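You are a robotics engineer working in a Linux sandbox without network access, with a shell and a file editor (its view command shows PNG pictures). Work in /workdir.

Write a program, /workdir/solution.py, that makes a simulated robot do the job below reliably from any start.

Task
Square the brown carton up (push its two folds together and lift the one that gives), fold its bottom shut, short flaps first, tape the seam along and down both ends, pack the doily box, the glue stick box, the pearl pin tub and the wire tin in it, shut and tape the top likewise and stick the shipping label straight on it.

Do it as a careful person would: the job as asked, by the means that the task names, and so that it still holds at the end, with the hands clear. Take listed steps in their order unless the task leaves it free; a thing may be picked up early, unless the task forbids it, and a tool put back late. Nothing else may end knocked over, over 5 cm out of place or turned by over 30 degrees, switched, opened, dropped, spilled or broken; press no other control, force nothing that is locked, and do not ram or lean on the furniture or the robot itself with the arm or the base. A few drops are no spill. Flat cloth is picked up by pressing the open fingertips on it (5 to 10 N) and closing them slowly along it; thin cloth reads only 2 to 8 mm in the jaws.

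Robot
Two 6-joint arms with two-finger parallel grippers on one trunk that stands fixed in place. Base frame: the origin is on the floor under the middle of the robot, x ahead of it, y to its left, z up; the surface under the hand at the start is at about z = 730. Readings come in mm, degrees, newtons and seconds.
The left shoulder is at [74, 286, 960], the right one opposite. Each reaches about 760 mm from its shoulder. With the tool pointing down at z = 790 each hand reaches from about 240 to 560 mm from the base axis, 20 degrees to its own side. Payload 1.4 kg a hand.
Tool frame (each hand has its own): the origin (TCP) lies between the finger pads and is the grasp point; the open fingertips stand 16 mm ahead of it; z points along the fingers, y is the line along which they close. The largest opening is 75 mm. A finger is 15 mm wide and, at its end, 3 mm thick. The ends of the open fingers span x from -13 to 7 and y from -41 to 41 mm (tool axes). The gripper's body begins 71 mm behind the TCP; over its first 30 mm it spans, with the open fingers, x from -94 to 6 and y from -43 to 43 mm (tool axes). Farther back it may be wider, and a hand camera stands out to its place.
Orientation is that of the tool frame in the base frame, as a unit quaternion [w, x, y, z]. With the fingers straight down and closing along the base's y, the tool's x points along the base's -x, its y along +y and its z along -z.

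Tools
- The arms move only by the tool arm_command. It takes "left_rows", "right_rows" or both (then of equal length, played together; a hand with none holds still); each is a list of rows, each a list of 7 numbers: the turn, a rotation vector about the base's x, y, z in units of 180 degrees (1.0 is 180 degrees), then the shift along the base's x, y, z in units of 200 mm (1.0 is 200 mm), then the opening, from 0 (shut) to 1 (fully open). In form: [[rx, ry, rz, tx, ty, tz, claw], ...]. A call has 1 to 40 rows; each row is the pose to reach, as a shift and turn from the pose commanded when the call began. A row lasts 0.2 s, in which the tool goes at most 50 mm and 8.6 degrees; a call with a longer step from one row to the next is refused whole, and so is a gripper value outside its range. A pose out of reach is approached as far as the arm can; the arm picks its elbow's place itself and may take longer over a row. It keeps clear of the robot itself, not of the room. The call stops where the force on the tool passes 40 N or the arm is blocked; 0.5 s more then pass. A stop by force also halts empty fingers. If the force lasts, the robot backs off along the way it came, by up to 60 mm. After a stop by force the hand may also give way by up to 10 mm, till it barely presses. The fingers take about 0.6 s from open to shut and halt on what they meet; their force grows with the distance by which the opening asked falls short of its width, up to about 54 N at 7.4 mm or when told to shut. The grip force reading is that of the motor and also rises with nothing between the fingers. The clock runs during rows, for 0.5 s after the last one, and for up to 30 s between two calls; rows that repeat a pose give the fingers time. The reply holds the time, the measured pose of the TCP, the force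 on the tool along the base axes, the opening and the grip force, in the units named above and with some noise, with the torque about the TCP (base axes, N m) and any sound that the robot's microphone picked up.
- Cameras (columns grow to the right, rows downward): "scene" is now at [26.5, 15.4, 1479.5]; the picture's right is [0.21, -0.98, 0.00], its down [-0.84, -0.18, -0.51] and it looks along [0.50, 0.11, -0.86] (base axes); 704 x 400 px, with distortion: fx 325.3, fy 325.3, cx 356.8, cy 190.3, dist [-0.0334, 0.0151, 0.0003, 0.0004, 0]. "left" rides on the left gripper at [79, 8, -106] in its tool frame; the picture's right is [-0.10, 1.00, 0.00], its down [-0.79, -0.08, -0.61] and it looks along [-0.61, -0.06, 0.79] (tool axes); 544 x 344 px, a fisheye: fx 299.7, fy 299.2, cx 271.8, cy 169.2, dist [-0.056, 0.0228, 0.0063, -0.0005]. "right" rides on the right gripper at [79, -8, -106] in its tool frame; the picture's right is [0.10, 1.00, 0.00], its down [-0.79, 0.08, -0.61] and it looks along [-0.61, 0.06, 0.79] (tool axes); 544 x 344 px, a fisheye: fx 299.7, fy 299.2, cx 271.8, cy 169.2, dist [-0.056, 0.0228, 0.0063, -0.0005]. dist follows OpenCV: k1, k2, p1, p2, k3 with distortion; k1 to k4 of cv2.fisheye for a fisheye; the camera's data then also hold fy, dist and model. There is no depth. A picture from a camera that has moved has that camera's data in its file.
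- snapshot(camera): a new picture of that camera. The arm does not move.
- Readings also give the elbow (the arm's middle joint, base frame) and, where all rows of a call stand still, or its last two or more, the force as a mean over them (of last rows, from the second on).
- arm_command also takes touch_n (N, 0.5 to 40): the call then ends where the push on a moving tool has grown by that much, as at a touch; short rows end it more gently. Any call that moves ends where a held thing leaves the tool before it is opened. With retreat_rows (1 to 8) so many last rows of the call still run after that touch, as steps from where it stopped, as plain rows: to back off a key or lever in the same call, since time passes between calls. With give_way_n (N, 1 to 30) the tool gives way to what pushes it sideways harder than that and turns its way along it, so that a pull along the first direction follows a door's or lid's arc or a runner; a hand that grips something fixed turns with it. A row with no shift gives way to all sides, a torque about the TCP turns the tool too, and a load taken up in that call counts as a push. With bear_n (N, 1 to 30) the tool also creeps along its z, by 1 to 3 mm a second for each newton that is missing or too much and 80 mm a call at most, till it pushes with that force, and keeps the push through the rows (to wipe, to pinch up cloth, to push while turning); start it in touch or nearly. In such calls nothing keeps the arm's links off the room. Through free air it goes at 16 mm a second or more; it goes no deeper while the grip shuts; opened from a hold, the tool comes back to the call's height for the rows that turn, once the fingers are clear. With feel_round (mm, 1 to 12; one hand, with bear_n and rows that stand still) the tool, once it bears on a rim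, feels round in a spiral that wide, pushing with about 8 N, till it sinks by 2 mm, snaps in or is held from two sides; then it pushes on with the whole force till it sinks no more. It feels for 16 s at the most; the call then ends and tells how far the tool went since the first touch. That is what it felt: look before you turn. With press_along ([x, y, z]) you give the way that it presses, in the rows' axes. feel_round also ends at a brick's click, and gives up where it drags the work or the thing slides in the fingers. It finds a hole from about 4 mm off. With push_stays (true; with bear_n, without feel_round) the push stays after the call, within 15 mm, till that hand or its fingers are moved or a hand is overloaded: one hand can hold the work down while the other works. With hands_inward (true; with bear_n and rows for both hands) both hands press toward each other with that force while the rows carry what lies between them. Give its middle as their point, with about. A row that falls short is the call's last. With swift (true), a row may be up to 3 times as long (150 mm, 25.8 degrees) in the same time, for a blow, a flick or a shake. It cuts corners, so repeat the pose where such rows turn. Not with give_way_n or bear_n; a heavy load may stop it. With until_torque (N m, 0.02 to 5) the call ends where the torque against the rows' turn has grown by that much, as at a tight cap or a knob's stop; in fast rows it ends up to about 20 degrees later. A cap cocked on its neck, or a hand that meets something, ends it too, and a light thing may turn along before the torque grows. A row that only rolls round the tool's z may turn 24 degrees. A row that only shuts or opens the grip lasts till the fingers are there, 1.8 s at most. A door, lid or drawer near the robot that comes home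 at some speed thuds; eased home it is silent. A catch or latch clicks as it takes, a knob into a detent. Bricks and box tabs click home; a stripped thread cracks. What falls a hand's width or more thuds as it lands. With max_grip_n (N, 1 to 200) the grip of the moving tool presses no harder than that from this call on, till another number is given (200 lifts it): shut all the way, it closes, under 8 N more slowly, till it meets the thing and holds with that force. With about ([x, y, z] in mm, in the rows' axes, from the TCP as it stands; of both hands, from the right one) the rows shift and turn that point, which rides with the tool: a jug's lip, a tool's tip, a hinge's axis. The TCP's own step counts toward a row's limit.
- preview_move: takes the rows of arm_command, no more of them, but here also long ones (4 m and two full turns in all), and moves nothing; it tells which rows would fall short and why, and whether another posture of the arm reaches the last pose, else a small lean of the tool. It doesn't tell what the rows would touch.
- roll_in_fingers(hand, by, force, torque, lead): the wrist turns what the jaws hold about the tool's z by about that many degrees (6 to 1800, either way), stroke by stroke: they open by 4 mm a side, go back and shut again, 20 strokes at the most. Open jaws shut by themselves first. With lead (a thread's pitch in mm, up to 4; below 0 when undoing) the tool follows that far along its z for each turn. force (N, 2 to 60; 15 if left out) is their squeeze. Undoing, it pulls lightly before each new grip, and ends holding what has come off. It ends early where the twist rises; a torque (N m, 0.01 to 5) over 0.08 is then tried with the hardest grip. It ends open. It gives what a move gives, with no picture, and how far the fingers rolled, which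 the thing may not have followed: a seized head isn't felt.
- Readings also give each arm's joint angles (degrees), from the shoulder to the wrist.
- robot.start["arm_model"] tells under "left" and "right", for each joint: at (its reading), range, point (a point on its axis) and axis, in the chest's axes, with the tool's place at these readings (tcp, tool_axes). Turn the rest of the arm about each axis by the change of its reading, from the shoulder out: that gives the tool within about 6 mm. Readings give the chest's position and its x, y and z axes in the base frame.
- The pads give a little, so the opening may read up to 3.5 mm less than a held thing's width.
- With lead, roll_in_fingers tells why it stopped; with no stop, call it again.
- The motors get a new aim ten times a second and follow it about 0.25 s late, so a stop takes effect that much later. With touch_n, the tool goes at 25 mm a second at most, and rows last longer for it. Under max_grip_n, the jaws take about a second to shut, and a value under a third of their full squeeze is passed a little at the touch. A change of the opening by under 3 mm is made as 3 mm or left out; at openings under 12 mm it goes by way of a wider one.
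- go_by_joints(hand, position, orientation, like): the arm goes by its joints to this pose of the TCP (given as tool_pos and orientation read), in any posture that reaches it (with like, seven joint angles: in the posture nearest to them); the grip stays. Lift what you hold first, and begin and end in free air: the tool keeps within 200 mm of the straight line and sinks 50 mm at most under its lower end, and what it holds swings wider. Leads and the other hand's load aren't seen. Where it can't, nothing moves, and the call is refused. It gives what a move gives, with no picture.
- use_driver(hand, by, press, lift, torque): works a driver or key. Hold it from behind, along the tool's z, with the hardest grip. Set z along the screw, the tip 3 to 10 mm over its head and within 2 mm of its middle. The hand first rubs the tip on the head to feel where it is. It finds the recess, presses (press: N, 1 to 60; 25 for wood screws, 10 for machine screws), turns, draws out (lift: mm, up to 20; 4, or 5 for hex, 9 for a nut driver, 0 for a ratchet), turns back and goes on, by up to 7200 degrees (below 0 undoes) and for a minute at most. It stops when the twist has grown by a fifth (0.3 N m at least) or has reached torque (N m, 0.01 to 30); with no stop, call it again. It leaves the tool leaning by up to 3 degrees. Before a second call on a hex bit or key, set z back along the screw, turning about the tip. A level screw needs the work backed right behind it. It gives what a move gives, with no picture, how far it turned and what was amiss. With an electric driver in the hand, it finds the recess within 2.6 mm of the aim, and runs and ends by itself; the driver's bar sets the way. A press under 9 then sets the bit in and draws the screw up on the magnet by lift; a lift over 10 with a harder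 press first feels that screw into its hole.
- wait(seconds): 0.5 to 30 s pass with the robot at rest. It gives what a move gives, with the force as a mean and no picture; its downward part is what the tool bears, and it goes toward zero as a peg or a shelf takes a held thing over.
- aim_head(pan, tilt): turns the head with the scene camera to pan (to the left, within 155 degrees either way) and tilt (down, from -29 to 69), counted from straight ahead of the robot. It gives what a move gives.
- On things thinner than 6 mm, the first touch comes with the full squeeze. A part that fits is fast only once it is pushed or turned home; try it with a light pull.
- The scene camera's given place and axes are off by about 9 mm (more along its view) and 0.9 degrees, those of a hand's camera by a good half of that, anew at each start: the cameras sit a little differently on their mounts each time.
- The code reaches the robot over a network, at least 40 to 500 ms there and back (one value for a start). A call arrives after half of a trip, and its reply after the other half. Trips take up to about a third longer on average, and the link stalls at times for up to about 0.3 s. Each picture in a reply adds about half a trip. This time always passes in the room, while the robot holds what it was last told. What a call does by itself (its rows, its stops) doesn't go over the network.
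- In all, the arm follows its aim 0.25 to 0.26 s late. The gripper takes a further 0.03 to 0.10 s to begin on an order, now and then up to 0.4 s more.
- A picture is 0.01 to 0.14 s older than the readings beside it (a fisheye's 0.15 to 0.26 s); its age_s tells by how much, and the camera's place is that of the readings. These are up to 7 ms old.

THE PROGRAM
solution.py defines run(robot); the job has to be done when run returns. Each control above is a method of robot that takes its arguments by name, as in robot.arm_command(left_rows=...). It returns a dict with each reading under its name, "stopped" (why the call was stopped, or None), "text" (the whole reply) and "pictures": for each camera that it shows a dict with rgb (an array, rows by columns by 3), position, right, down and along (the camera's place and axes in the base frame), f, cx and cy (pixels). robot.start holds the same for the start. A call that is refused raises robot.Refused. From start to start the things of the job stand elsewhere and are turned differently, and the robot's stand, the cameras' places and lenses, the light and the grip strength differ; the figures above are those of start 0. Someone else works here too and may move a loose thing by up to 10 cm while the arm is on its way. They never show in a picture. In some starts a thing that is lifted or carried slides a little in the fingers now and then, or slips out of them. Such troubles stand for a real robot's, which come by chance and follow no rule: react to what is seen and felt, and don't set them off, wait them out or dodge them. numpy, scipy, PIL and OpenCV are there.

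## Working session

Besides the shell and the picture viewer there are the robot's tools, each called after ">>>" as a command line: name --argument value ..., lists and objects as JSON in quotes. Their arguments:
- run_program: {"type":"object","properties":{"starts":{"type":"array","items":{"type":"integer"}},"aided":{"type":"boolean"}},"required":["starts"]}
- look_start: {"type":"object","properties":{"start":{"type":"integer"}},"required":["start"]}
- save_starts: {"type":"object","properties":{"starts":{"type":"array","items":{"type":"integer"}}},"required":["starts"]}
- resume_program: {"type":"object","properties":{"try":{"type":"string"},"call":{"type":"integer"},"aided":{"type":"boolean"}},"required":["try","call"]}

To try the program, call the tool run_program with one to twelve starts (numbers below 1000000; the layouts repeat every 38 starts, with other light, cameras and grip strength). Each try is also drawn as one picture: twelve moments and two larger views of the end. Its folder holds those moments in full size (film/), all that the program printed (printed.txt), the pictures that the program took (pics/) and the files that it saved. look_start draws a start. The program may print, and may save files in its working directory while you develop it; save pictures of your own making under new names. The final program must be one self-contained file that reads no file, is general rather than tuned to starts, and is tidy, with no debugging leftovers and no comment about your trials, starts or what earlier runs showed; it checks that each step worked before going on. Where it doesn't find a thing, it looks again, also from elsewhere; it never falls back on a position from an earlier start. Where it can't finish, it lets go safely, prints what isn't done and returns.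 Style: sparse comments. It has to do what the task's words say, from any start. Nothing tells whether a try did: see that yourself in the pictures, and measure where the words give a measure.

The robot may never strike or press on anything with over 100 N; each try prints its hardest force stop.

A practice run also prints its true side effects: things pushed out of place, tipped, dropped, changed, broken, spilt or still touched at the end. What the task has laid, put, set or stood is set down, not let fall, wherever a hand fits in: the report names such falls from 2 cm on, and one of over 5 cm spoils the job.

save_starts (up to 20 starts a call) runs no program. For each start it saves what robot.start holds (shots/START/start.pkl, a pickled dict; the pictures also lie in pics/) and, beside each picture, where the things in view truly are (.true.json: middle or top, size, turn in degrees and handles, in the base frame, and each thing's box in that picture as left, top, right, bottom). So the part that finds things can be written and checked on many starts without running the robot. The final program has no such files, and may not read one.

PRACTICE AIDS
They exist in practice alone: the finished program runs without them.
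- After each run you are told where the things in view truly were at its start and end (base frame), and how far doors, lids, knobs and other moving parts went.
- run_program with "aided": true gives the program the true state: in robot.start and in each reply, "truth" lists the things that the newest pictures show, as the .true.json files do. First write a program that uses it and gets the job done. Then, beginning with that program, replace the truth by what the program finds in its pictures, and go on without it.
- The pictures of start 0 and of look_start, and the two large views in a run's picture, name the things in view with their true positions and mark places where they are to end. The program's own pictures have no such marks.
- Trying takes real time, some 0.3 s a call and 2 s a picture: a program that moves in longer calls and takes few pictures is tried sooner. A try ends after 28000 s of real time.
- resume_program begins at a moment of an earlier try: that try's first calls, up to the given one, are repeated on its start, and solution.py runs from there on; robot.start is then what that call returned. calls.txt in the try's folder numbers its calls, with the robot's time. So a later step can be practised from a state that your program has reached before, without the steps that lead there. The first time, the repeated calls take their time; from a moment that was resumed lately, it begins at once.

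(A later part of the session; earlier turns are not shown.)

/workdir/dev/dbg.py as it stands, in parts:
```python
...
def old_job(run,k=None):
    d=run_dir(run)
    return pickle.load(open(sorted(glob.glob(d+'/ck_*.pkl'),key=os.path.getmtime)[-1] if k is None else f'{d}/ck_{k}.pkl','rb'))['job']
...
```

```bash
cd /workdir/dev; cat dbg.py; cat mask.py see.py; cat ../build.py; grep "locate doily" ../runs/118_start1036/log.txt ../runs/118_start1091/log.txt | head -40
```

```text
from main import *
import pickle, os, json, glob, sys, time, traceback, inspect
np.set_printoptions(precision=1, suppress=True, linewidth=200)
TRUTH_NAME={UPTURNED_GUN:'teal tape gun',DOILIES:DOILIES,GLUE:GLUE,TUB:TUB,TIN:TIN,GUN:'teal tape gun',LABEL:LABEL,FLAT:'brown carton'}
class Halt(Exception): pass
LOG=[]
def log(*a,show=False):
    line=' '.join(str(x) for x in a); LOG.append(line)
    if show: print(line)
def where():
    f=[x for x in inspect.stack(0) if x.filename.endswith(('job.py','tape.py','pack.py','main.py','eyes.py'))]
    return '<'.join(f'{x.function}:{x.lineno}' for x in f[:2])
class Spy:
    """Wraps the robot: logs each call, keeps truth."""
    def __init__(s, robot):
        s.r=robot; s.start=robot.start; s.Refused=robot.Refused; s.n=0; s.truth={}; s.fresh=set(); s.time=0; s.peak=0
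        s._t(robot.start)
    def _t(s,r):
        if r.get('pictures'): s.fresh={t['name'] for t in r.get('truth',[]) or []}
        for t in r.get('truth',[]) or []: s.truth[t['name']]=t
    def __getattr__(s,name):
        f=getattr(s.r,name)
        def g(**k):
            r=f(**k); s.n+=1; s._t(r); s.time=r.get('time',s.time)
            if r.get('heard'): log(f'  #{s.n} HEARD',r['heard'],where(),show=not set(map(str,np.ravel(r['heard'])))<={'rip','snap'} and 'thud' in str(r['heard']))
            if name=='go_by_joints':
                h=k['hand']; d=np.array(r[h+'_tool_pos'])-s.last[h+'_tool_pos']
                if np.abs(d).max()>4: log(f'  #{s.n} anchor {h} moved {d}',where())
            elif name not in('snapshot','preview_move','aim_head'):
                s.last=r
                hs=[h for h in HANDS if h+'_rows' in k or k.get('hand')==h]
                o={a:b for a,b in k.items() if not a.endswith('_rows') and a not in ('like','position','orientation','hand')}
                line=f'  #{s.n} {where()} {o if o else ""} '
                for h in hs or HANDS:
                    line+=f"{h[0].upper()} {np.array(r[h+'_tool_pos'])} F{np.array(r[h+'_ft_force'])} o{r[h+'_opening']} "
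                known=('left_','right_','chest','head','time','text','truth','pictures','stopped','heard')
                ex={a:b for a,b in r.items() if not a.startswith(known) and 'joints allow' not in a}
                bad=any('out of reach' in a or 'leant' in a for a in r) or bool(r['stopped'] and 'as much as was asked' not in r['stopped'])
                log(line, (r['stopped'] or '').replace('; the commanded pose now lies on the row\'s line, as far along as the tool got',' [line]').replace('the force on the tool changed by as much as was asked','touch'), ex or '',show=bad)
            return r
        return g
def load_cam(path):
    d=json.load(open(path+'.json')); d['rgb']=cv2.imread(path+'.png')[...,::-1]
    return Camera(d,os.path.basename(path).split('_')[1])
def rectify(cam,z,x0,x1,y0,y1,s=2.0,grid=50):
    xs=np.arange(x1,x0,-1/s); ys=np.arange(y1,y0,-1/s)
    P=np.stack([*np.meshgrid(xs,ys,indexing='ij'),np.full((len(xs),len(ys)),z)],-1)
    px=cam.project(P).astype(np.float32)
    im=cv2.remap(np.ascontiguousarray(cam.rgb[...,::-1]),px[...,0],px[...,1],cv2.INTER_CUBIC)
    if grid:
        ov=im.copy()
        for x in np.arange(math.ceil(x0/grid)*grid,x1,grid):
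            r=int((x1-x)*s); cv2.line(ov,(0,r),(im.shape[1],r),(255,255,255),1); cv2.putText(im,str(int(x)),(0,r-2),0,0.4,(0,0,255),1); cv2.putText(ov,str(int(x)),(0,r-2),0,0.4,(0,0,255),1)
        for y in np.arange(math.ceil(y0/grid)*grid,y1,grid):
            c=int((y1-y)*s); cv2.line(ov,(c,0),(c,im.shape[0]),(255,255,255),1); cv2.putText(im,str(int(y)),(c+1,10),0,0.4,(0,0,255),1); cv2.putText(ov,str(int(y)),(c+1,10),0,0.4,(0,0,255),1)
        im=cv2.addWeighted(im,0.6,ov,0.4,0)
    return im
def tile(ims,c):
    H=max(i.shape[0] for i in ims); W=max(i.shape[1] for i in ims); rows=(len(ims)+c-1)//c
    m=np.zeros((rows*H,c*W,3),np.uint8)
    for k,i in enumerate(ims): m[k//c*H:k//c*H+i.shape[0],k%c*W:k%c*W+i.shape[1]]=i
    return m
def carton_state(T):
    o=[]; c=T.get('brown carton')
    if c: o.append(f"c{[round(x) for x in c['centre']]} y{c['yaw']:.0f} t{c['tilt']}")
    for n,t in sorted(T.items()):
        if 'now' in t and abs(t['now'])>1.5 and 'back wall' not in n and 'right wall' not in n: o.append(''.join(w[0] for w in n.split()[2:])+f"={t['now']:.0f}")
    return ' '.join(o)
def true_carton(T):
    """place as the shapes count it"""
    t=T['brown carton']; skew=T.get('brown carton left wall',{}).get('now',2.0); c=vec(*t['centre'][:2],730); z=t['centre'][2]; yaw=t['yaw']
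    if z<745 and t['tilt'] is not None and 'brown carton left top flap' in T and 'brown carton right top flap' in T and skew<20:
        yaw=bearing(np.subtract(T['brown carton right top flap']['centre'],T['brown carton left top flap']['centre']))
    if z<745 or z>865: return c,yaw,skew
    if z<800: return c-heading(yaw+180-skew)*71.75,yaw,180-skew
    return c+heading(yaw+skew)*71.75,yaw,skew
def offline_kin(s=2):
    st=pickle.load(open(f'/workdir/shots/{s}/start.pkl','rb'))
    return {h:Kinematics(st['arm_model'][h],np.array(st['chest position'])) for h in HANDS}
def hand_points(jaws=75):
    g=jaws/2; P=[]
    for s in(-1,1):
        for x,z,t in((7,16,3),(-8,16,3),(-29,-5,10),(-50,-27,16),(-72,-36,19),(-94,-45,23),(-94,-60,23),(7,-60,23),(7,-48,23),(7,-16,13)):
            P+=[(x,s*g,z),(x,s*(g+t),z)]
        P+=[(x,s*43,z) for x in(-94,-44,6) for z in(-60,-82)]
        P+=[(95,s*20,-119),(79,s*20,-103),(79,s*20,-135),(40,0,-117)]
    P+=[(-44+30*math.cos(a),30*math.sin(a),z) for a in np.arange(0,6.2,.785) for z in(-120,-165,-210)]
    return np.array(P,float)
def plate_clear(p,R,jaws=75):
    P=p+hand_points(jaws)@R.T
    return np.maximum(P[:,0]-160,P[:,2]-862).min()
def arm_spheres(kin,p,R,jaws):
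    q,P=kin.solve(p,R)
    if q is None: return None
    _,_,ax,_=kin.forward(q); s,el,j4,w=P; d=unit(w-j4); n=ax[1]; a5=np.cross(d,n)
    L=lambda a,b,k: [a+(b-a)*t for t in np.linspace(0,1,k)]
    o=[(c,33.3) for c in L(w+a5*68+d*5.6,w+d*5.6,3)]+[(c,36) for c in L(j4,el,14)]+[(c,40) for c in L(el,s,10)]+[(el+unit(np.cross(j4-el,n))*25,85)]+[(j4+n*s*12+a5*3.6,43.3) for s in(-1,1)]
    o+=[(c,24) for c in L(w,p+R@vec(-44,0,-100),4)]+[(p+R@vec(a,s*40,-69),5) for a in np.linspace(-87,-3,4) for s in(-1,0,1)]
    o+=[(c,6) for s in(-1,1) for c in L(p+R@vec(0,s*(jaws/2+2),8),p+R@vec(-15,s*(jaws/2+12),-45),3)+[p+R@vec(-50,s*(jaws/2+12),-40),p+R@vec(-84,s*(jaws/2+12),-50)]]
    o+=[(p+R@vec(79,0,-119),16),(p+R@vec(40,0,-117),10),(p+R@vec(-88,0,-100),10)]
    return np.array([a for a,b in o]),np.array([b for a,b in o])
GUN_SPHERES=np.array([(x,-17,0,17) for x in range(-145,-20,20)]+[(36.5+36*math.cos(a),10+36*math.sin(a),z,17) for a in np.arange(0,6.2,.785) for z in(-12,12)]+[(140.5,-49.5,z,13) for z in(-16,16)]+[(105,-30,z,13) for z in(-16,16)])
def arm_gap(K,left,right,hold=None):
    A=arm_spheres(K['left'],*left);B=arm_spheres(K['right'],*right)
    if A is None or B is None: return -99
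    if hold is not None:
        B=np.vstack([B[0],right[0]+(GUN_SPHERES[:,:3]-hold[0])@hold[1]@right[1].T]),np.r_[B[1],GUN_SPHERES[:,3]]
    return (np.linalg.norm(A[0][:,None]-B[0],axis=2)-A[1][:,None]-B[1]).min()

VIEWS={}
def watch(spy):
    """Logs what the eyes find beside the truth."""
    def wrap_(cls,name,after):
        f=getattr(cls,name); f=getattr(f,'plain',f)
        def g(s,*a,**k):
            t=time.process_time()
            try: r=f(s,*a,**k)
            except (Upset,Stuck) as e:
                after(s,a,e,time.process_time()-t); raise
            after(s,a,r,time.process_time()-t); return r
        g.plain=f; setattr(cls,name,g)
    def err(name,at):
        t=spy.truth.get(TRUTH_NAME.get(name))
        if not t: return ''
        c,yaw=(true_carton(spy.truth)[:2] if name==FLAT else (vec(*t['centre']),t['yaw']))
        return f"err {(at[0]-c)[:2]} {0 if name in ROUND else wrap(at[1]-yaw,180):.1f}"+('' if t['name'] in spy.fresh else ' (old)')+(f" TILT {t['tilt']}" if name!=FLAT and (t['tilt'] or 0)>8 and name!=GUN else '')
    TRACE[:]=[lambda *a: log('  ~',*a,show=a[0]=='label' and a[2]>0.1)]
    play=getattr(Rig.play,'plain',Rig.play)
    def checked(s,tracks,*a,**k):
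        at={h:(*s.aim[h],s.jaws[h]) for h in HANDS}; m=99; gap=pl=999; n=len(next(iter(tracks.values())))
        for i in sorted({*range(0,n,2),n-1}):
            for h,t in tracks.items(): at[h]=t[i]; m=min(m,s.kin[h].margin(*t[i][:2])); pl=min(pl,plate_clear(*t[i]))
            if np.linalg.norm(at['left'][0]-at['right'][0])<450: gap=min(gap,arm_gap(s.kin,at['left'],at['right'],spy.job.hold))
        if m<3 or gap<8 or pl<8: log(f'  ? #{spy.n+1} {where()} margin {m:.0f} gap {gap:.0f} plate {pl:.0f}')
        return play(s,tracks,*a,**k)
    checked.plain=play; Rig.play=checked
    def snap(s,a,cam,dt): VIEWS[spy.n]=dict(name=cam.name,p=cam.p,R=cam.R,truth={k:v for k,v in spy.truth.items() if k in spy.fresh},where=where(),hands={h:(*s.pose(h),s.opening(h)) for h in HANDS})
    wrap_(Rig,'snap',snap)
    wrap_(View,'locate',lambda s,a,r,dt: log(f'@{spy.n} locate {a[0]} worth {r[0]:.2f} {r[1]}',err(a[0],place(r[1])),f'{dt:.1f}s'))
    wrap_(Eyes,'confirm',lambda s,a,r,dt: log(f'@{spy.n} confirm {a[1]}',r if isinstance(r,Exception) else '',err(a[1],s.places[a[1]])))
    def carton_(s,a,r,dt):
        o=''
        if 'brown carton' in spy.truth:
            c,yaw,sk=true_carton(spy.truth); o=f'err {(r[0]-c)[:2]} {wrap(r[1]-yaw,180):.1f} {r[2]-sk:.1f} | '+carton_state(spy.truth)
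        log(f'@{spy.n} carton {r[0][:2]} {r[1]:.1f} skew {r[2]:.1f} {r[3]} agree {r[4]:.2f}',o,f'{dt:.1f}s')
    wrap_(Eyes,'carton',carton_)
    wrap_(Eyes,'expect',lambda s,a,r,dt: log(f'@{spy.n} expect',r if isinstance(r,Exception) else r-vec(*a[1][:2],a[2]),carton_state(spy.truth)))
    wrap_(Eyes,'solve',lambda s,a,r,dt: log(f'@{spy.n} solve',r if isinstance(r,Exception) else f'{r[1]:.2f} {r[0]}',f'{dt:.1f}s'))
    for cls,name in ((Taper,'taped'),(Packer,'packed'),(Labeller,'label_seen'),(Taper,'parking'),(Dragger,'drag_plan'),(Packer,'spot'),(Job,'squaring_place')):
        if hasattr(cls,name): wrap_(cls,name,lambda s,a,r,dt,name=name: log(f'@{spy.n} {name}',np.round(r,2).tolist() if name in('taped','label_seen') and not isinstance(r,Exception) else r,f'{dt:.1f}s',show=name in('taped','label_seen')))
    for cls in (Upset,Stuck):
        def init(s,*a,cls=cls): Exception.__init__(s,*a); log(f'!! #{spy.n} {cls.__name__}',*[str(x)[:110] for x in a],where(),show=True)
        cls.__init__=init
def state_line(spy):
    T=spy.truth; o=carton_state(T)
    if 'brown carton' in T:
        c,yaw,_=true_carton(T); u,v=axes(yaw)
        for n in (*SIZE,LABEL):
            t=T.get(n)
            if t and np.linalg.norm(t['centre'][:2]-c[:2])<110: d=t['centre']-c; o+=f" | {n.split()[0]} {d@u:.0f},{d@v:.0f},{d[2]:.0f} y{wrap(t['yaw']-yaw,180):.0f} t{t['tilt']}"
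    return o
def save(job,spy,name):
    rig=job.rig; keep=rig.robot,rig.state; rig.robot=None; rig.state={k:v for k,v in rig.state.items() if k!='pictures'}
    pickle.dump(dict(job=job,n=spy.n,truth=spy.truth),open(f'ck_{name}.pkl','wb')); rig.robot,rig.state=keep
def begin(robot,ck=None):
    spy=Spy(robot); watch(spy)
    if not ck: spy.job=Job(Rig(spy)); return spy,spy.job
    run,name=ck.split('/')
    d=pickle.load(open(run_dir(run)+f'/ck_{name}.pkl','rb'))
    job=spy.job=d['job']; fresh=Job(Rig.__new__(Rig)); job.__dict__={**fresh.__dict__,**job.__dict__}; job.eyes.__dict__={**fresh.eyes.__dict__,**job.eyes.__dict__}; job.rig.robot=spy; job.home=job.rig.home; job.rig.heard=''
    if 'left_tool_pos' in robot.start: job.rig.state=robot.start
    spy.n=d['n']; spy.truth={**d['truth'],**spy.truth}
    return spy,job
def finish():
    open('log.txt','w').write('\n'.join(LOG)+'\n'); pickle.dump(VIEWS,open('views.pkl','wb')); LOG.clear(); VIEWS.clear()
def debug_run(robot,ck=None,last=99,brief=False,upset=0,before=None):
    spy,job=begin(robot,ck); first=int(ck.split('/')[1]) if ck else 0
    try:
        if before: before(job)
        if upset:
            rig=job.rig; spy.n=upset
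            for h in HANDS: rig.aim[h],rig.order[h],rig.jaws[h]=rig.pose(h),rig.reading(h),rig.opening(h)
            job.withdraw()
        for k,(name,*step) in enumerate(job.steps()):
            if k<first: continue
            save(job,spy,k)
            log(f'== {k} {name} call {spy.n} t{spy.time:.0f} |',state_line(spy),show=not brief)
            if k>last: break
            job.attempt(*step)
        else: log('== done call',spy.n,f't{spy.time:.0f}',state_line(spy),show=True)
    except Stuck: log('STUCK in',k,name,state_line(spy),show=True)
    except Exception: log(traceback.format_exc()[-1500:],show=True)
    finally: finish()
def run_dir(run): return sorted(glob.glob(f'/workdir/runs/{run}_*' if '_' not in run else f'/workdir/runs/{run.replace("_","_start")}'))[-1]
def old_cam(run,n):
    d=run_dir(run); V=pickle.load(open(d+'/views.pkl','rb')); rec=V[n]
    files=sorted((f for f in glob.glob(f"{d}/pics/*.png") if not os.path.basename(f).startswith('000')),key=lambda f:int(os.path.basename(f).split('_')[0]))
    cam=load_cam(files[len(files)-len(V)+list(V).index(n)][:-4]); cam.p,cam.R=rec['p'],rec['R']; assert cam.name==rec['name']
    return cam,rec
def old_job(run,k=None):
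    d=run_dir(run)
    return pickle.load(open(sorted(glob.glob(d+'/ck_*.pkl'),key=os.path.getmtime)[-1] if k is None else f'{d}/ck_{k}.pkl','rb'))['job']
def old_view(run,n):
    """The View of call n of a run, with its calibrated pose and record."""
    cam,rec=old_cam(run,n); tints=old_job(run).eyes.tints
    return View(cam,tints[cam.name] if cam.name in tints else table_tint([cam])),rec

class DryRobot:
    """Follows each command perfectly."""
    Refused=Halt
class DryRig(Rig):
    def __init__(s,start=2,verbose=1):
        s.kin=offline_kin(start); s.aim=dict(HOME); s.jaws={h:75. for h in HANDS}; s.verbose=verbose; s.worst=[99,999,999]; s.state={}; s.robot=None; s.heard=''; s.job=None
    def pose(s,h): return s.aim[h]
    def force(s,h): return Z*0
    def opening(s,h): return s.jaws[h]
    def wait(s,t): pass
    def home(s,*hands):
        for h in hands or HANDS: s.follow({h:[s.eased(h,s.aim[h][0]+Z*max(0,1000-s.aim[h][0][2]),s.aim[h][1]),HOME[h]]})
    def play(s,tracks,**o):
        m={h:99 for h in tracks}; gap=999; pl=999
        for i in range(len(next(iter(tracks.values())))):
            for h,t in tracks.items():
                s.aim[h],s.jaws[h]=t[i][:2],t[i][2]; m[h]=min(m[h],s.kin[h].margin(*t[i][:2])); pl=min(pl,plate_clear(*t[i]))
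            gap=min(gap,arm_gap(s.kin,*[(*s.aim[h],s.jaws[h]) for h in HANDS],s.job.hold))
        s.worst=[min(s.worst[0],*m.values()),min(s.worst[1],gap),min(s.worst[2],pl)]
        if s.verbose and (s.verbose>1 or min(m.values())<8 or gap<25 or pl<15):
            print('  ',where(),{h[0]:round(v) for h,v in m.items()},'gap',round(gap),'plate',round(pl))
class DryEyes(Eyes):
    def expect(s,*a,**k): pass
    def confirm(s,h,name,trust=0): return s.places[name]
def dry(start=2,verbose=1,press=False):
    rig=DryRig(start,verbose); job=Job(rig); job.eyes=DryEyes(rig); rig.job=job; job.bear=lambda h,f: 0.0
    if not press: job.press=lambda h,p,R,*a: (p,R)
    return job

def spy_gun(pictures=True):
    """After each stroke with the gun: its true pose in the carton's frame."""
    follow=getattr(Rig.follow,'plain',Rig.follow)
    def f(s,paths,*a,**k):
        r=follow(s,paths,*a,**k); spy=s.robot; w=where()
        if w.startswith(('draw','tape:')) and 'right' in paths and spy.job.hold:
            cam=s.snap('scene'); T=spy.truth; g=T['teal tape gun']; c,yaw,_=true_carton(T); u,v=axes(yaw)
            top=c+Z*((TALL if T['brown carton']['centre'][2]>820 else LOW)+BOARD/2)
            d=vec(*g['handles'][0])-g['centre']; t=math.degrees(math.atan2(-d@u,d[2]))+math.degrees(math.atan2(17,94))*-1
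            x=-tilted(Z,-u,t); y=cross(-v,x); at=g['centre']+x*ROLLER[0]+y*ROLLER[1]-top
            p,R=s.pose('right'); G=R@spy.job.hold[1].T; est=p+G@(ROLLER-spy.job.hold[0])-top
            log(f'  g#{spy.n} {w} true {vec(at@u,at@v,at[2])} tilt {t:.0f} side {math.degrees(math.asin(unit(d)@v)):.0f} | est {vec(est@u,est@v,est[2])} tilt {math.degrees(math.atan2(G[:,0]@u,-G[2,0])):.0f} | F{s.force("right")@np.column_stack([u,v,Z])} ',show=True)
        return r
    f.plain=follow; Rig.follow=f

def draw_plan(view,blocks=(),masks=(),x0=150,x1=850,y0=-650,y1=550,s=0.8):
    im=rectify(view.cam,TABLE,x0,x1,y0,y1,s,100)
    P=lambda p: np.column_stack([(y1-p[:,1])*s,(x1-p[:,0])*s]).astype(np.int32)
    for mask,col in masks:
        for c in cv2.findContours(mask.astype(np.uint8),cv2.RETR_LIST,cv2.CHAIN_APPROX_NONE)[0]: cv2.polylines(im,[P(GRID[c[:,0,1],c[:,0,0]])],True,col,1)
    for B,col in blocks:
        for c in cv2.findContours((gaps(GRID,B)<0).astype(np.uint8),cv2.RETR_LIST,cv2.CHAIN_APPROX_NONE)[0]: cv2.polylines(im,[P(GRID[c[:,0,1],c[:,0,0]])],True,col,1)
    return im
"""mask.py colour RUN:n ... : picture beside the colour's share"""
from dbg import *
ims=[]
for spec in sys.argv[2:]:
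    run,n=spec.split(':'); view,rec=old_view(run,int(n)); a=view.cam.rgb[...,::-1]
    m=np.stack([view.table*120,view.share(sys.argv[1])*255,view.dark*120],-1).astype(np.uint8)
    ims+=[np.ascontiguousarray(x[:344,90:634] if view.cam.name=='scene' else x[::-1,::-1]) for x in (a,m)]
    cv2.putText(ims[-2],spec,(3,14),0,0.5,(0,0,255),1)
cv2.imwrite('/workdir/tmp/a.png',tile(ims,2))
"""see.py cols scale RUN:n[:x0,y0,x1,y1] ... ; n = call number, or fK for film picture K"""
from dbg import *
ims=[]; c=int(sys.argv[1]); s=float(sys.argv[2])
for spec in sys.argv[3:]:
    run,ns,*box=spec.split(':')
    for n in ns.split(','):
        im=cv2.imread(sorted(glob.glob(run_dir(run)+'/film/*.png'))[int(n[1:])]) if n[0]=='f' else old_cam(run,int(n))[0].rgb[...,::-1]
        if im.shape[1]==544: im=im[::-1,::-1]
        elif box: x0,y0,x1,y1=map(int,box[0].split(',')); im=im[y0:y1,x0:x1]
        k=s if im.shape[1]!=544 else min(s,1.0)
        im=cv2.resize(np.ascontiguousarray(im),None,fx=k,fy=k,interpolation=cv2.INTER_CUBIC)
        cv2.putText(im,f'{run}:{n}',(3,14),0,0.5,(0,0,255),1); ims.append(im)
m=tile(ims,c); cv2.imwrite('/workdir/tmp/a.png',m); print(m.shape)
"""Joins the dev modules into one file."""
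import re, sys, ast
HEAD = '''"""Erects a carton, tapes its bottom, packs four items, tapes its top and labels it.

Lengths are in mm and angles in degrees, in the base frame. A pose is (position, axes); a place on the table is (c, yaw).
In the carton's frame u runs along its seam, from left to right, and v across it, away from the robot.
"""
import math
import re
from contextlib import suppress
from functools import partial
from itertools import product

import cv2
import numpy as np
from scipy.ndimage import binary_fill_holes, map_coordinates
from scipy.spatial.transform import Rotation as Rot
'''
PARTS = [('core', 'Arms and cameras'), ('room', 'Things and the room between them'), ('vision', "The carton's outline"),
         ('shapes', 'Colours'), ('eyes', 'Finding things'), ('job', 'Handling the carton'), ('tape', 'Taping'),
         ('pack', 'Packing and labelling'), ('main', 'The job')]
out = HEAD
for name, title in PARTS:
    lines = [l for l in open(f'/workdir/dev/{name}.py').read().split('\n')
             if not (re.match(r'(from \S+ )?import ', l) or l.endswith('# dev') or l.strip().startswith(('trace(', 'fit.last')))]
    body = re.sub(r'\n{4,}', '\n\n\n', '\n'.join(lines)).strip('\n')
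    out += f'\n\n# --- {title} ---\n\n' + ('\n' if body.startswith(('def ', 'class ')) else '') + body + '\n'
ast.parse(out)
open('/workdir/final.py', 'w').write(out)
tree = ast.parse(out)
names = [n.id for n in ast.walk(tree) if isinstance(n, ast.Name) and isinstance(n.ctx, ast.Load)] + [n.attr for n in ast.walk(tree) if isinstance(n, ast.Attribute) and isinstance(n.ctx, ast.Load)]
defs = [n.name for n in ast.walk(tree) if isinstance(n, (ast.FunctionDef, ast.ClassDef))] + [n.id for n in ast.walk(tree) if isinstance(n, ast.Name) and isinstance(n.ctx, ast.Store)] + [n.attr for n in ast.walk(tree) if isinstance(n, ast.Attribute) and isinstance(n.ctx, ast.Store)]
top = [n.name for n in tree.body if isinstance(n, (ast.FunctionDef, ast.ClassDef))]
print(len(out.split('\n')), 'lines; longest', max(map(len, out.split('\n'))), '; unused:', sorted(set(defs) - set(names) - {'__init__', 'run', '_'}), '; twice:', {n for n in top if top.count(n) > 1})
../runs/118_start1036/log.txt:@130 locate doily box worth 0.00 [0. 0. 0.] err [-326. -185.] 38.0 0.0s
../runs/118_start1036/log.txt:@132 locate doily box worth 0.00 [0. 0. 0.] err [-326. -185.] 38.0 0.0s
../runs/118_start1036/log.txt:@134 locate doily box worth 0.00 [0. 0. 0.] err [-326. -185.] 38.0 0.0s
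../runs/118_start1036/log.txt:@136 locate doily box worth 0.00 [0. 0. 0.] err [-326. -185.] 38.0 0.0s
../runs/118_start1036/log.txt:@139 locate doily box worth 0.00 [0. 0. 0.] err [-326. -185.] 38.0 0.0s
../runs/118_start1036/log.txt:@142 locate doily box worth 0.00 [0. 0. 0.] err [-326. -185.] 38.0 0.0s
../runs/118_start1036/log.txt:@145 locate doily box worth 0.00 [0. 0. 0.] err [-326. -185.] 38.0 0.0s
../runs/118_start1036/log.txt:@150 locate doily box worth 0.00 [0. 0. 0.] err [-326. -185.] 38.0 0.0s
../runs/118_start1036/log.txt:@153 locate doily box worth 0.00 [0. 0. 0.] err [-326. -185.] 38.0 0.0s
../runs/118_start1036/log.txt:@156 locate doily box worth 0.00 [0. 0. 0.] err [-326. -185.] 38.0 0.0s
../runs/118_start1091/log.txt:@66 locate doily box worth 0.00 [0. 0. 0.] err [-255. -150.] -28.0 0.0s
../runs/118_start1091/log.txt:@67 locate doily box worth 0.00 [0. 0. 0.] err [-255. -150.] -28.0 0.0s
../runs/118_start1091/log.txt:@69 locate doily box worth 0.00 [0. 0. 0.] err [-255. -150.] -28.0 0.0s
../runs/118_start1091/log.txt:@71 locate doily box worth 0.00 [0. 0. 0.] err [-255. -150.] -28.0 0.0s
../runs/118_start1091/log.txt:@74 locate doily box worth 0.00 [0. 0. 0.] err [-255. -150.] -28.0 0.0s
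../runs/118_start1091/log.txt:@77 locate doily box worth 0.00 [0. 0. 0.] err [-255. -150.] -28.0 0.0s
../runs/118_start1091/log.txt:@80 locate doily box worth 0.50 [854.9 -18.9 -48.6] err [ 599.9 -168.9] -76.6 0.0s
../runs/118_start1091/log.txt:@85 locate doily box worth 0.00 [0. 0. 0.] err [-255. -150.] -28.0 0.0s
../runs/118_start1091/log.txt:@88 locate doily box worth 0.00 [0. 0. 0.] err [-255. -150.] -28.0 0.0s
../runs/118_start1091/log.txt:@91 locate doily box worth 0.00 [0. 0. 0.] err [-255. -150.] -28.0 0.0s
```

```bash
cd /workdir/dev; python3 mask.py pink 118_1036:66 118_1091:66; cat vision.py room.py
```

```text
from room import *


def carton(centre, R, skew=90.0, upper=(0, 0, 0, 0), lower=(0, 0, 0, 0)):
    """The panels as (middle, half sides). R: length, width, tube axis; flaps: left, right, near, far."""
    u, v, w = R.T
    side = tilted(u, v, skew)
    out = tilted(u, v, skew - 90)
    walls = ((-u * LENGTH / 2, -out, side, WIDTH, SHORT_HEIGHT), (u * LENGTH / 2, out, side, WIDTH, SHORT_HEIGHT),
             (-side * WIDTH / 2, -v, u, LENGTH, HEIGHT), (side * WIDTH / 2, v, u, LENGTH, HEIGHT))
    panels = []
    for k, (at, normal, along, length, height) in enumerate(walls):
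        middle = centre + at + normal * BOARD / 2
        panels.append([middle, along * (length / 2 + 0.7), w * (height / 2 + 2.5), normal * BOARD / 2])
        for end, angles in ((w, upper), (-w, lower)):
            d = tilted(end, -normal, angles[k])
            panels.append([middle + end * height / 2 + d * (FLAP + 2.5) / 2, along * (length / 2 - 2.8),
                           d * (FLAP - 2.5) / 2, tilted(normal, end, angles[k]) * BOARD / 2])
    return np.array(panels)


def lying(c, yaw, skew):
    """The tube on its front wall, whose middle is at c."""
    u, v = axes(yaw)
    return carton(c + Z * BOARD + tilted(u, Z, skew) * WIDTH / 2, np.column_stack([u, Z, -v]), skew)


def upright(c, yaw, skew, level, flaps):
    """The carton with its upper hinges at this level."""
    lower = [0 if level == TALL else 90] * 4
    return carton(c + Z * (level - HEIGHT / 2), turn(Z, yaw), skew, flaps, lower)


def tipped(c, yaw, skew):
    """The carton on a long wall, with its shut end away from the robot."""
    u, v = axes(yaw)
    return carton(c + Z * (WIDTH / 2 + BOARD), np.column_stack([u, Z, -v]), skew, lower=[90] * 4)


def corners(panels):
    signs = np.array([(1, a, b, c) for a in (-1, 1) for b in (-1, 1) for c in (-1, 1)])
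    return (signs @ panels).reshape(-1, 3)


def chroma(rgb):
    level = np.log(np.asarray(rgb, np.float32) + 6)
    return np.stack([level[..., 0] - level[..., 1], level[..., 2] - level[..., 1]], -1)


def hits(solids, origin, rays):
    """Distance along each ray to each box (inf for a miss)."""
    inverse = np.linalg.inv(solids[:, 1:])
    o = np.einsum('kj,kji->ki', origin - solids[:, 0], inverse)
    d = np.einsum('nj,kji->nki', rays, inverse) + 1e-12
    a, b = (-1 - o) / d, (1 - o) / d
    enter, leave = np.minimum(a, b).max(2), np.maximum(a, b).min(2)
    return np.where((enter < leave) & (enter > 0), enter, np.inf)


def outline(cam, solids, spacing):
    """Points on the outline of the boxes: their box, place on it, pixel and outward normal."""
    index, local, along = [], [], []
    for k, solid in enumerate(solids):
        for axis in range(3):
            count = int(2 * np.linalg.norm(solid[1 + axis]) / spacing)
            for a, b in ((-1, -1), (-1, 1), (1, -1), (1, 1)):
                for t in (np.arange(count) + 0.5) / max(count, 1) * 2 - 1:
                    index.append(k)
                    local.append([1, *np.roll([t, a, b], axis)])
                    along.append(unit(solid[1 + axis]))
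    index, local = np.array(index), np.array(local)
    pts = np.einsum('ni,nij->nj', local, solids[index])
    px = cam.project(pts)
    tangent = cam.project(pts + np.array(along)) - px
    normal = tangent[:, ::-1] * [1, -1] / (np.linalg.norm(tangent, axis=1)[:, None] + 1e-9)
    size = vec(*cam.rgb.shape[1::-1])
    seen = ((pts - cam.p) @ cam.R[:, 2] > 30) & (px > 4).all(1) & (px < size - 5).all(1)
    index, local, px, normal = index[seen], local[seen], px[seen], normal[seen]
    if not len(px):
        return index, local, px, normal
    free = {s: np.all([np.isinf(hits(solids, cam.p, cam.rays(px + normal * s * d))).all(1) for d in (0.05, 3)], 0) for s in (1, -1)}
    keep = free[1] ^ free[-1]
    return index[keep], local[keep], px[keep], (normal * np.where(free[1], 1, -1)[:, None])[keep]


def find_edges(cam, px, normal, reach):
    """How far along each normal the thing's colour gives way to the table's, and whether it does."""
    d = np.arange(-reach - 4, reach + 4.01, 0.5)
    at = (px[:, None] + normal[:, None] * d[:, None]).astype(np.float32)
    f = cv2.remap(cam.warmth, at[..., 0], at[..., 1], cv2.INTER_LINEAR, borderValue=0.5)
    total = np.cumsum(np.clip(f, -0.1, 1.1), 1)
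    n = f.shape[1] - 16
    inside, outside = (total[:, 5:5 + n] - total[:, 0:n]) / 5, (total[:, 15:15 + n] - total[:, 10:10 + n]) / 5
    score = np.where((inside > 0.68) & (outside < 0.28), inside - outside + 1 - 0.3 * np.abs(d[8:-8]) / reach, 0)
    best = score.argmax(1)
    rows = np.arange(len(px))
    window = f[rows[:, None], best[:, None] + np.arange(1, 16)]
    hi, lo = inside[rows, best][:, None], outside[rows, best][:, None]
    share = np.clip((window - lo) / np.maximum(hi - lo, 0.1), 0, 1)
    return d[best + 8] + (share.sum(1) - 7.5) * 0.5, score[rows, best] > 0


def fit(cams, model, x, prior, reaches=(24, 12, 6, 3, 3), spacing=8.0):
    """model(x) gives the boxes and each camera's pose; prior(x) further residuals. Returns x and the share of good edges."""
    x = np.array(x, float)

    def place(x):
        solids, poses = model(x)
        for cam, (p, R) in zip(cams, poses):
            cam.p, cam.R = p, R
        return solids

    for reach in reaches:
        solids, marks, count = place(x), [], 0
        for cam in cams:
            index, local, px, normal = outline(cam, solids, spacing)
            count += len(px)
            if len(px):
                d, ok = find_edges(cam, px, normal, reach)
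                marks.append((cam, index[ok], local[ok], (px + normal * d[:, None])[ok], normal[ok]))

        def residual(x):
            solids = place(x)
            return np.concatenate([((cam.project(np.einsum('ni,nij->nj', local, solids[index])) - px) * normal).sum(1)
                                   for cam, index, local, px, normal in marks] + [prior(x)])

        r = residual(x)
        n = len(r) - len(prior(x))
        J = np.column_stack([(residual(x + 0.01 * e) - r) / 0.01 for e in np.eye(len(x))])
        step = np.zeros(len(x))
        for scale in np.geomspace(reach, max(0.6, reach / 6), 6):
            w = np.ones(len(r))
            w[:n] = 0.25 / (1 + ((r + J @ step)[:n] / scale) ** 2) ** 2
            step = -np.linalg.solve(J.T @ (J * w[:, None]) + 1e-9 * np.eye(len(x)), J.T @ (r * w))
        x += step
    r = residual(x)[:n]
    fit.last = marks, r, np.linalg.inv(J.T @ (J * w[:, None]) + 1e-9 * np.eye(len(x)))
    return x, np.sum(np.abs(r) < 1.5) / max(count, 1)
from core import *

LENGTH, WIDTH, HEIGHT, FLAP, BOARD = 200.0, 140.0, 91.0, 70.5, 3.5
SHORT_HEIGHT, FLOOR = 84.0, 7.0
TALL, LOW = 161.5, 92.75  # the upper long hinges, with the lower flaps open and shut
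DOILIES, GLUE, TUB, TIN = 'doily box', 'glue stick box', 'pearl pin tub', 'wire tin'
GUN, UPTURNED_GUN, LABEL, POSTER = 'tape gun', 'upturned tape gun', 'shipping label', 'poster'
FLAT, CARTON, FOOT = 'flat carton', 'carton', "carton's foot"
SIZE = {DOILIES: (105, 54, 32), GLUE: (108, 40, 22), TUB: (52, 52, 35), TIN: (51, 51, 26)}
ROUND = (TUB, TIN)
FALLEN = {GUN: (UPTURNED_GUN,)}  # the other ways in which a thing may lie

# Upright prisms in each thing's own frame: middle x and y, turn, length, width, corner radius, height.
SHAPE = {name: [(0, 0, 0, l, w, w / 2 * (name in ROUND), h)] for name, (l, w, h) in SIZE.items()}
SHAPE[GUN] = [(-89, -17, 0, 128, 24, 0, 48), (36.5, 10, 0, 105, 105, 52, 58), (110, -33, -30, 96, 40, 10, 56)]
SHAPE[UPTURNED_GUN] = np.array(SHAPE[GUN]) * (1, -1, -1, 1, 1, 1, 1)
SHAPE[LABEL] = [(0, 26, 0, 120, 118, 0, 75), (0, 0, 0, 76, 114, 0, 76)]
SHAPE[FLAT] = [(70, 0, 0, 347, 232, 0, 10)]
SHAPE[FOOT] = [(0, 0, 0, 207, 147, 0, 90)]
SHAPE[CARTON] = [(0, 0, 0, 227, 167, 0, 172)]  # with room for its flaps to lean
SHAPE[POSTER] = [(25 + 40 * k, 0, 0, 50, 420, 0, 70 + 70 * k) for k in range(4)]


def axes(yaw):
    return heading(yaw), heading(yaw + 90)


def tilted(a, b, deg):
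    return a * math.cos(math.radians(deg)) + b * math.sin(math.radians(deg))


def prisms(name, c, yaw):
    out = np.array(SHAPE[name], float)
    out[:, :2] = c[:2] + out[:, :2] @ turn(Z, yaw)[:2, :2].T
    out[:, 2] += yaw
    return out


def gaps(points, blocks):
    """Distance of each point from the nearest prism."""
    x, y = (points[..., None, :2] - blocks[:, :2]).T
    cos, sin = (f(np.radians(blocks[:, 2])) for f in (np.cos, np.sin))
    a = np.abs(x.T * cos + y.T * sin) - blocks[:, 3] / 2 + blocks[:, 5]
    b = np.abs(y.T * cos - x.T * sin) - blocks[:, 4] / 2 + blocks[:, 5]
    aside = np.hypot(np.maximum(a, 0), np.maximum(b, 0)) + np.minimum(np.maximum(a, b), 0) - blocks[:, 5]
    return np.maximum(aside, points[..., 2:] - TABLE - blocks[:, 6]).min(-1)


def footprint(blocks, spacing=20):
    """Points on the table that cover the prisms."""
    out = []
    for x, y, yaw, length, width, radius, _ in blocks:
        a, b = np.meshgrid(*(np.linspace(-s / 2, s / 2, int(s / spacing) + 2) for s in (length, width)))
        u, v = axes(yaw)
        pts = vec(x, y, TABLE) + a.reshape(-1, 1) * u + b.reshape(-1, 1) * v
        out.append(pts[gaps(pts, np.array([[x, y, yaw, length, width, radius, 1]])) < 4])
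    return np.vstack(out)


def hand_balls(jaws):
    """The hand as spheres (x, y, z, radius) in the tool's frame; the fingertips come first."""
    finger = ((5.5, 14.5, 1.5), (-6.5, 14.5, 1.5), (3, 0, 4), (-20, 0, 4), (0, -22, 7), (-38, -22, 7),
              (-4, -48, 11), (-45, -48, 11), (-84, -52, 11))
    balls = [(x, s * (jaws / 2 + r), z, r) for x, z, r in finger for s in (-1, 1)]
    balls += [(x, y, -71, 11) for x in (-84, -44, -4) for y in (-33, 0, 33)]
    balls += [(79, 0, -119, 17), (40, 0, -117, 8)] + [(-44, 0, z, 34) for z in (-120, -165, -210)]
    return np.array(balls, float)


def clearance(p, R, jaws, blocks):
    """Room between the hand and the prisms, the robot's own stand and (but for the fingertips) the table."""
    balls = hand_balls(jaws)
    at = p + balls[:, :3] @ R.T
    room = np.minimum(gaps(at, blocks), np.maximum(at[:, 0] - 172, at[:, 2] - 872))
    room[8:] = np.minimum(room[8:], at[8:, 2] - TABLE)
    return float((room - balls[:, 3]).min())Traceback (most recent call last):
  File "/workdir/dev/mask.py", line 5, in <module>
    run,n=spec.split(':'); view,rec=old_view(run,int(n)); a=view.cam.rgb[...,::-1]
                                    ~~~~~~~~^^^^^^^^^^^^
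  File "/workdir/dev/dbg.py", line 205, in old_view
    cam,rec=old_cam(run,n); tints=old_job(run).eyes.tints
            ~~~~~~~^^^^^^^
  File "/workdir/dev/dbg.py", line 196, in old_cam
    d=run_dir(run); V=pickle.load(open(d+'/views.pkl','rb')); rec=V[n]
                                                                  ~^^^
KeyError: 66
```

```bash
cd /workdir/dev; grep -E "^@|!!" ../runs/118_start1036/log.txt | head -30; python3 mask.py pink 118_1036:130 118_1091:66
```

```text
@5 locate flat carton worth 0.00 [0. 0. 0.] err [-352.   16.] 63.0 0.0s
@6 locate flat carton worth 0.00 [0. 0. 0.] err [-352.   16.] 63.0 0.0s
@8 locate flat carton worth 0.00 [0. 0. 0.] err [-352.   16.] 63.0 0.0s
@10 locate flat carton worth 0.00 [0. 0. 0.] err [-352.   16.] 63.0 0.0s
@13 locate flat carton worth 0.00 [0. 0. 0.] err [-352.   16.] 63.0 0.0s
@16 locate flat carton worth 0.00 [0. 0. 0.] err [-352.   16.] 63.0 0.0s
@19 locate flat carton worth 0.69 [325.5 -21.4 -64. ] err [-26.5  -5.4] -1.0 0.1s
@23 locate flat carton worth 0.00 [0. 0. 0.] err [-352.   16.] 63.0 0.0s
@25 locate flat carton worth 0.00 [0. 0. 0.] err [-352.   16.] 63.0 0.0s
@27 locate flat carton worth 0.00 [0. 0. 0.] err [-352.   16.] 63.0 0.0s
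@30 locate flat carton worth 0.00 [0. 0. 0.] err [-352.   16.] 63.0 0.0s
@33 locate flat carton worth 0.00 [0. 0. 0.] err [-352.   16.] 63.0 0.0s
@36 locate flat carton worth 0.71 [325.  -20.1 -64. ] err [-27.   -4.1] -1.0 0.1s
@97 locate flat carton worth 0.00 [0. 0. 0.] err [-352.   16.] 63.0 (old) 0.0s
@99 locate flat carton worth 0.00 [0. 0. 0.] err [-352.   16.] 63.0 (old) 0.0s
@101 locate flat carton worth 0.00 [0. 0. 0.] err [-352.   16.] 63.0 (old) 0.0s
@104 locate flat carton worth 0.00 [0. 0. 0.] err [-352.   16.] 63.0 (old) 0.0s
@107 locate flat carton worth 0.00 [0. 0. 0.] err [-352.   16.] 63.0 0.0s
@110 locate flat carton worth 0.70 [324.9 -19.7 -64. ] err [-27.1  -3.7] -1.0 (old) 0.1s
@112 solve 0.68 [ 35.1   0.4   0.8  -1.4   0.6   1.3  -0.1  -0.3  -0.   -3.8   1.1 -10.   -0.   -0.    0.2   1.9  -2.   -7.1  -0.6   0.3   0.2  -0.    0.1   0.3  -4.   -1.5  -1.3  -1.5   0.8   6.1  -0.2  -0.8   0.1
@114 locate flat carton worth 0.00 [0. 0. 0.] err [-352.   16.] 63.0 (old) 0.0s
@115 locate flat carton worth 0.00 [0. 0. 0.] err [-352.   16.] 63.0 (old) 0.0s
@117 locate flat carton worth 0.00 [0. 0. 0.] err [-352.   16.] 63.0 (old) 0.0s
@119 locate flat carton worth 0.00 [0. 0. 0.] err [-352.   16.] 63.0 (old) 0.0s
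@122 locate flat carton worth 0.45 [353.4 -21.4 -61. ] err [ 1.4 -5.4] 2.0 (old) 0.1s
@125 locate flat carton worth 0.00 [0. 0. 0.] err [-352.   16.] 63.0 (old) 0.0s
@128 locate flat carton worth 0.73 [355.7 -17.8 -61. ] err [ 3.7 -1.8] 2.0 (old) 0.1s
@130 locate tape gun worth 0.85 [ 489.8 -426.8   21.6] err [ 4.8 21.2] 0.6 0.3s
@130 locate upturned tape gun worth 0.13 [ 542.1 -175.2  -17. ] err [ 57.1 272.8] -38.0 0.1s
@130 locate shipping label worth 0.99 [502.2 251.4 -93.6] err [ 8.2 18.4] 0.4 0.2sTraceback (most recent call last):
  File "/workdir/dev/mask.py", line 5, in <module>
    run,n=spec.split(':'); view,rec=old_view(run,int(n)); a=view.cam.rgb[...,::-1]
                                    ~~~~~~~~^^^^^^^^^^^^
  File "/workdir/dev/dbg.py", line 205, in old_view
    cam,rec=old_cam(run,n); tints=old_job(run).eyes.tints
            ~~~~~~~^^^^^^^
  File "/workdir/dev/dbg.py", line 196, in old_cam
    d=run_dir(run); V=pickle.load(open(d+'/views.pkl','rb')); rec=V[n]
                                                                  ~^^^
KeyError: 130
```

View /workdir/tmp/a.png

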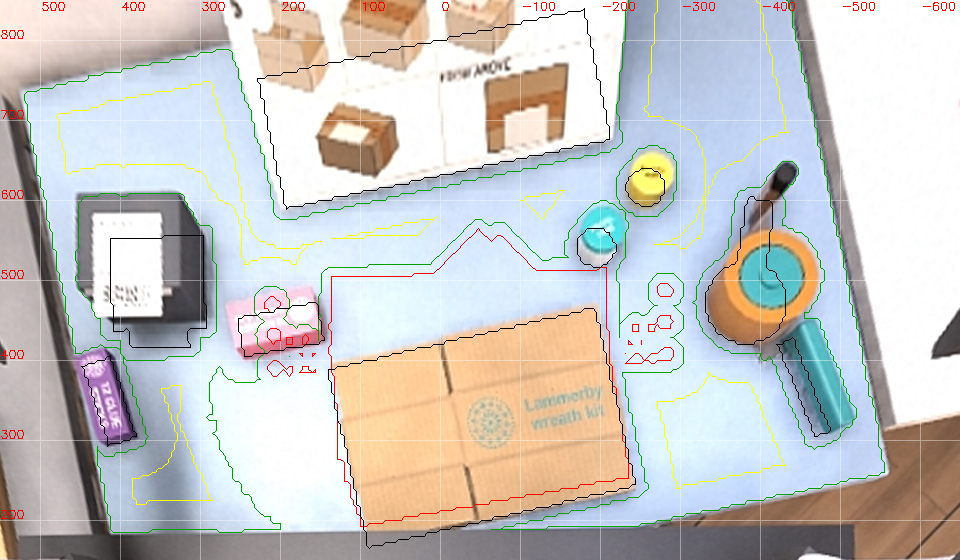

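```bash
cd /workdir/dev; python3 -c "
import pickle
for r in ('1036','1091'):
    V=pickle.load(open(f'/workdir/runs/118_start{r}/views.pkl','rb')); print(list(V))
"; ls ../runs/118_start1036 ../runs/118_start1036/pics | head -80; ls -d ../runs/118*
```

```text
[5, 6, 8, 10, 13, 16, 19, 23, 25, 27, 30, 33, 36, 40, 42, 44, 47, 50, 53, 56, 59, 62, 65, 68, 73, 76, 79, 82, 85, 88, 91, 94, 97, 99, 101, 104, 107, 110, 114, 115, 117, 119, 122, 125, 128, 132, 134, 136, 139, 142, 145, 150, 153, 156]
[5, 6, 8, 10, 12, 15, 18, 21, 24, 27, 30, 33, 36, 41, 44, 47, 50, 53, 56, 59, 62, 65, 66, 67, 69, 71, 74, 77, 80, 85, 88, 91]
../runs/118_start1036:
calls.txt
ck_0.pkl
film
film.png
log.txt
pics
printed.txt
solution.py
views.pkl

../runs/118_start1036/pics:
000_left.json
000_left.png
000_right.json
000_right.png
000_scene.json
000_scene.png
006_scene.json
006_scene.png
007_scene.json
007_scene.png
009_scene.json
009_scene.png
011_scene.json
011_scene.png
014_right.json
014_right.png
018_right.json
018_right.png
021_right.json
021_right.png
026_scene.json
026_scene.png
028_scene.json
028_scene.png
030_scene.json
030_scene.png
033_right.json
033_right.png
037_right.json
037_right.png
040_right.json
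040_right.png
045_scene.json
045_scene.png
047_scene.json
047_scene.png
049_scene.json
049_scene.png
052_left.json
052_left.png
056_left.json
056_left.png
059_left.json
059_left.png
063_left.json
063_left.png
066_left.json
066_left.png
070_left.json
070_left.png
073_left.json
073_left.png
077_left.json
077_left.png
083_right.json
083_right.png
087_right.json
087_right.png
090_right.json
090_right.png
094_right.json
094_right.png
097_right.json
097_right.png
101_right.json
101_right.png
104_right.json
104_right.png
../runs/118_start1003
../runs/118_start1014
../runs/118_start1025
../runs/118_start1036
../runs/118_start1047
../runs/118_start1058
../runs/118_start1069
../runs/118_start1080
../runs/118_start1091
../runs/118_start36
```

```bash
cd /workdir/dev; python3 mask.py pink 118_1036:114 118_1091:66; cp ../tmp/a.png ../tmp/b.png; python3 mask.py card 118_1036:114 118_1036:16 118_1091:66; python3 -c "
from dbg import *
for r in ('118_1036','118_1091','118_1080','118_1003'): print(r, {k:np.round(v,2).tolist() for k,v in old_job(r).eyes.tints.items()})"
```

```text
118_1036 {}
118_1091 {}
118_1080 {'scene': [-0.019999999552965164, 0.05000000074505806], 'left': [-0.05000000074505806, 0.03999999910593033], 'right': [-0.019999999552965164, 0.03999999910593033]}
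118_1003 {'scene': [-0.05999999865889549, 0.05000000074505806], 'left': [-0.07999999821186066, 0.05000000074505806], 'right': [-0.05000000074505806, 0.05000000074505806]}
```

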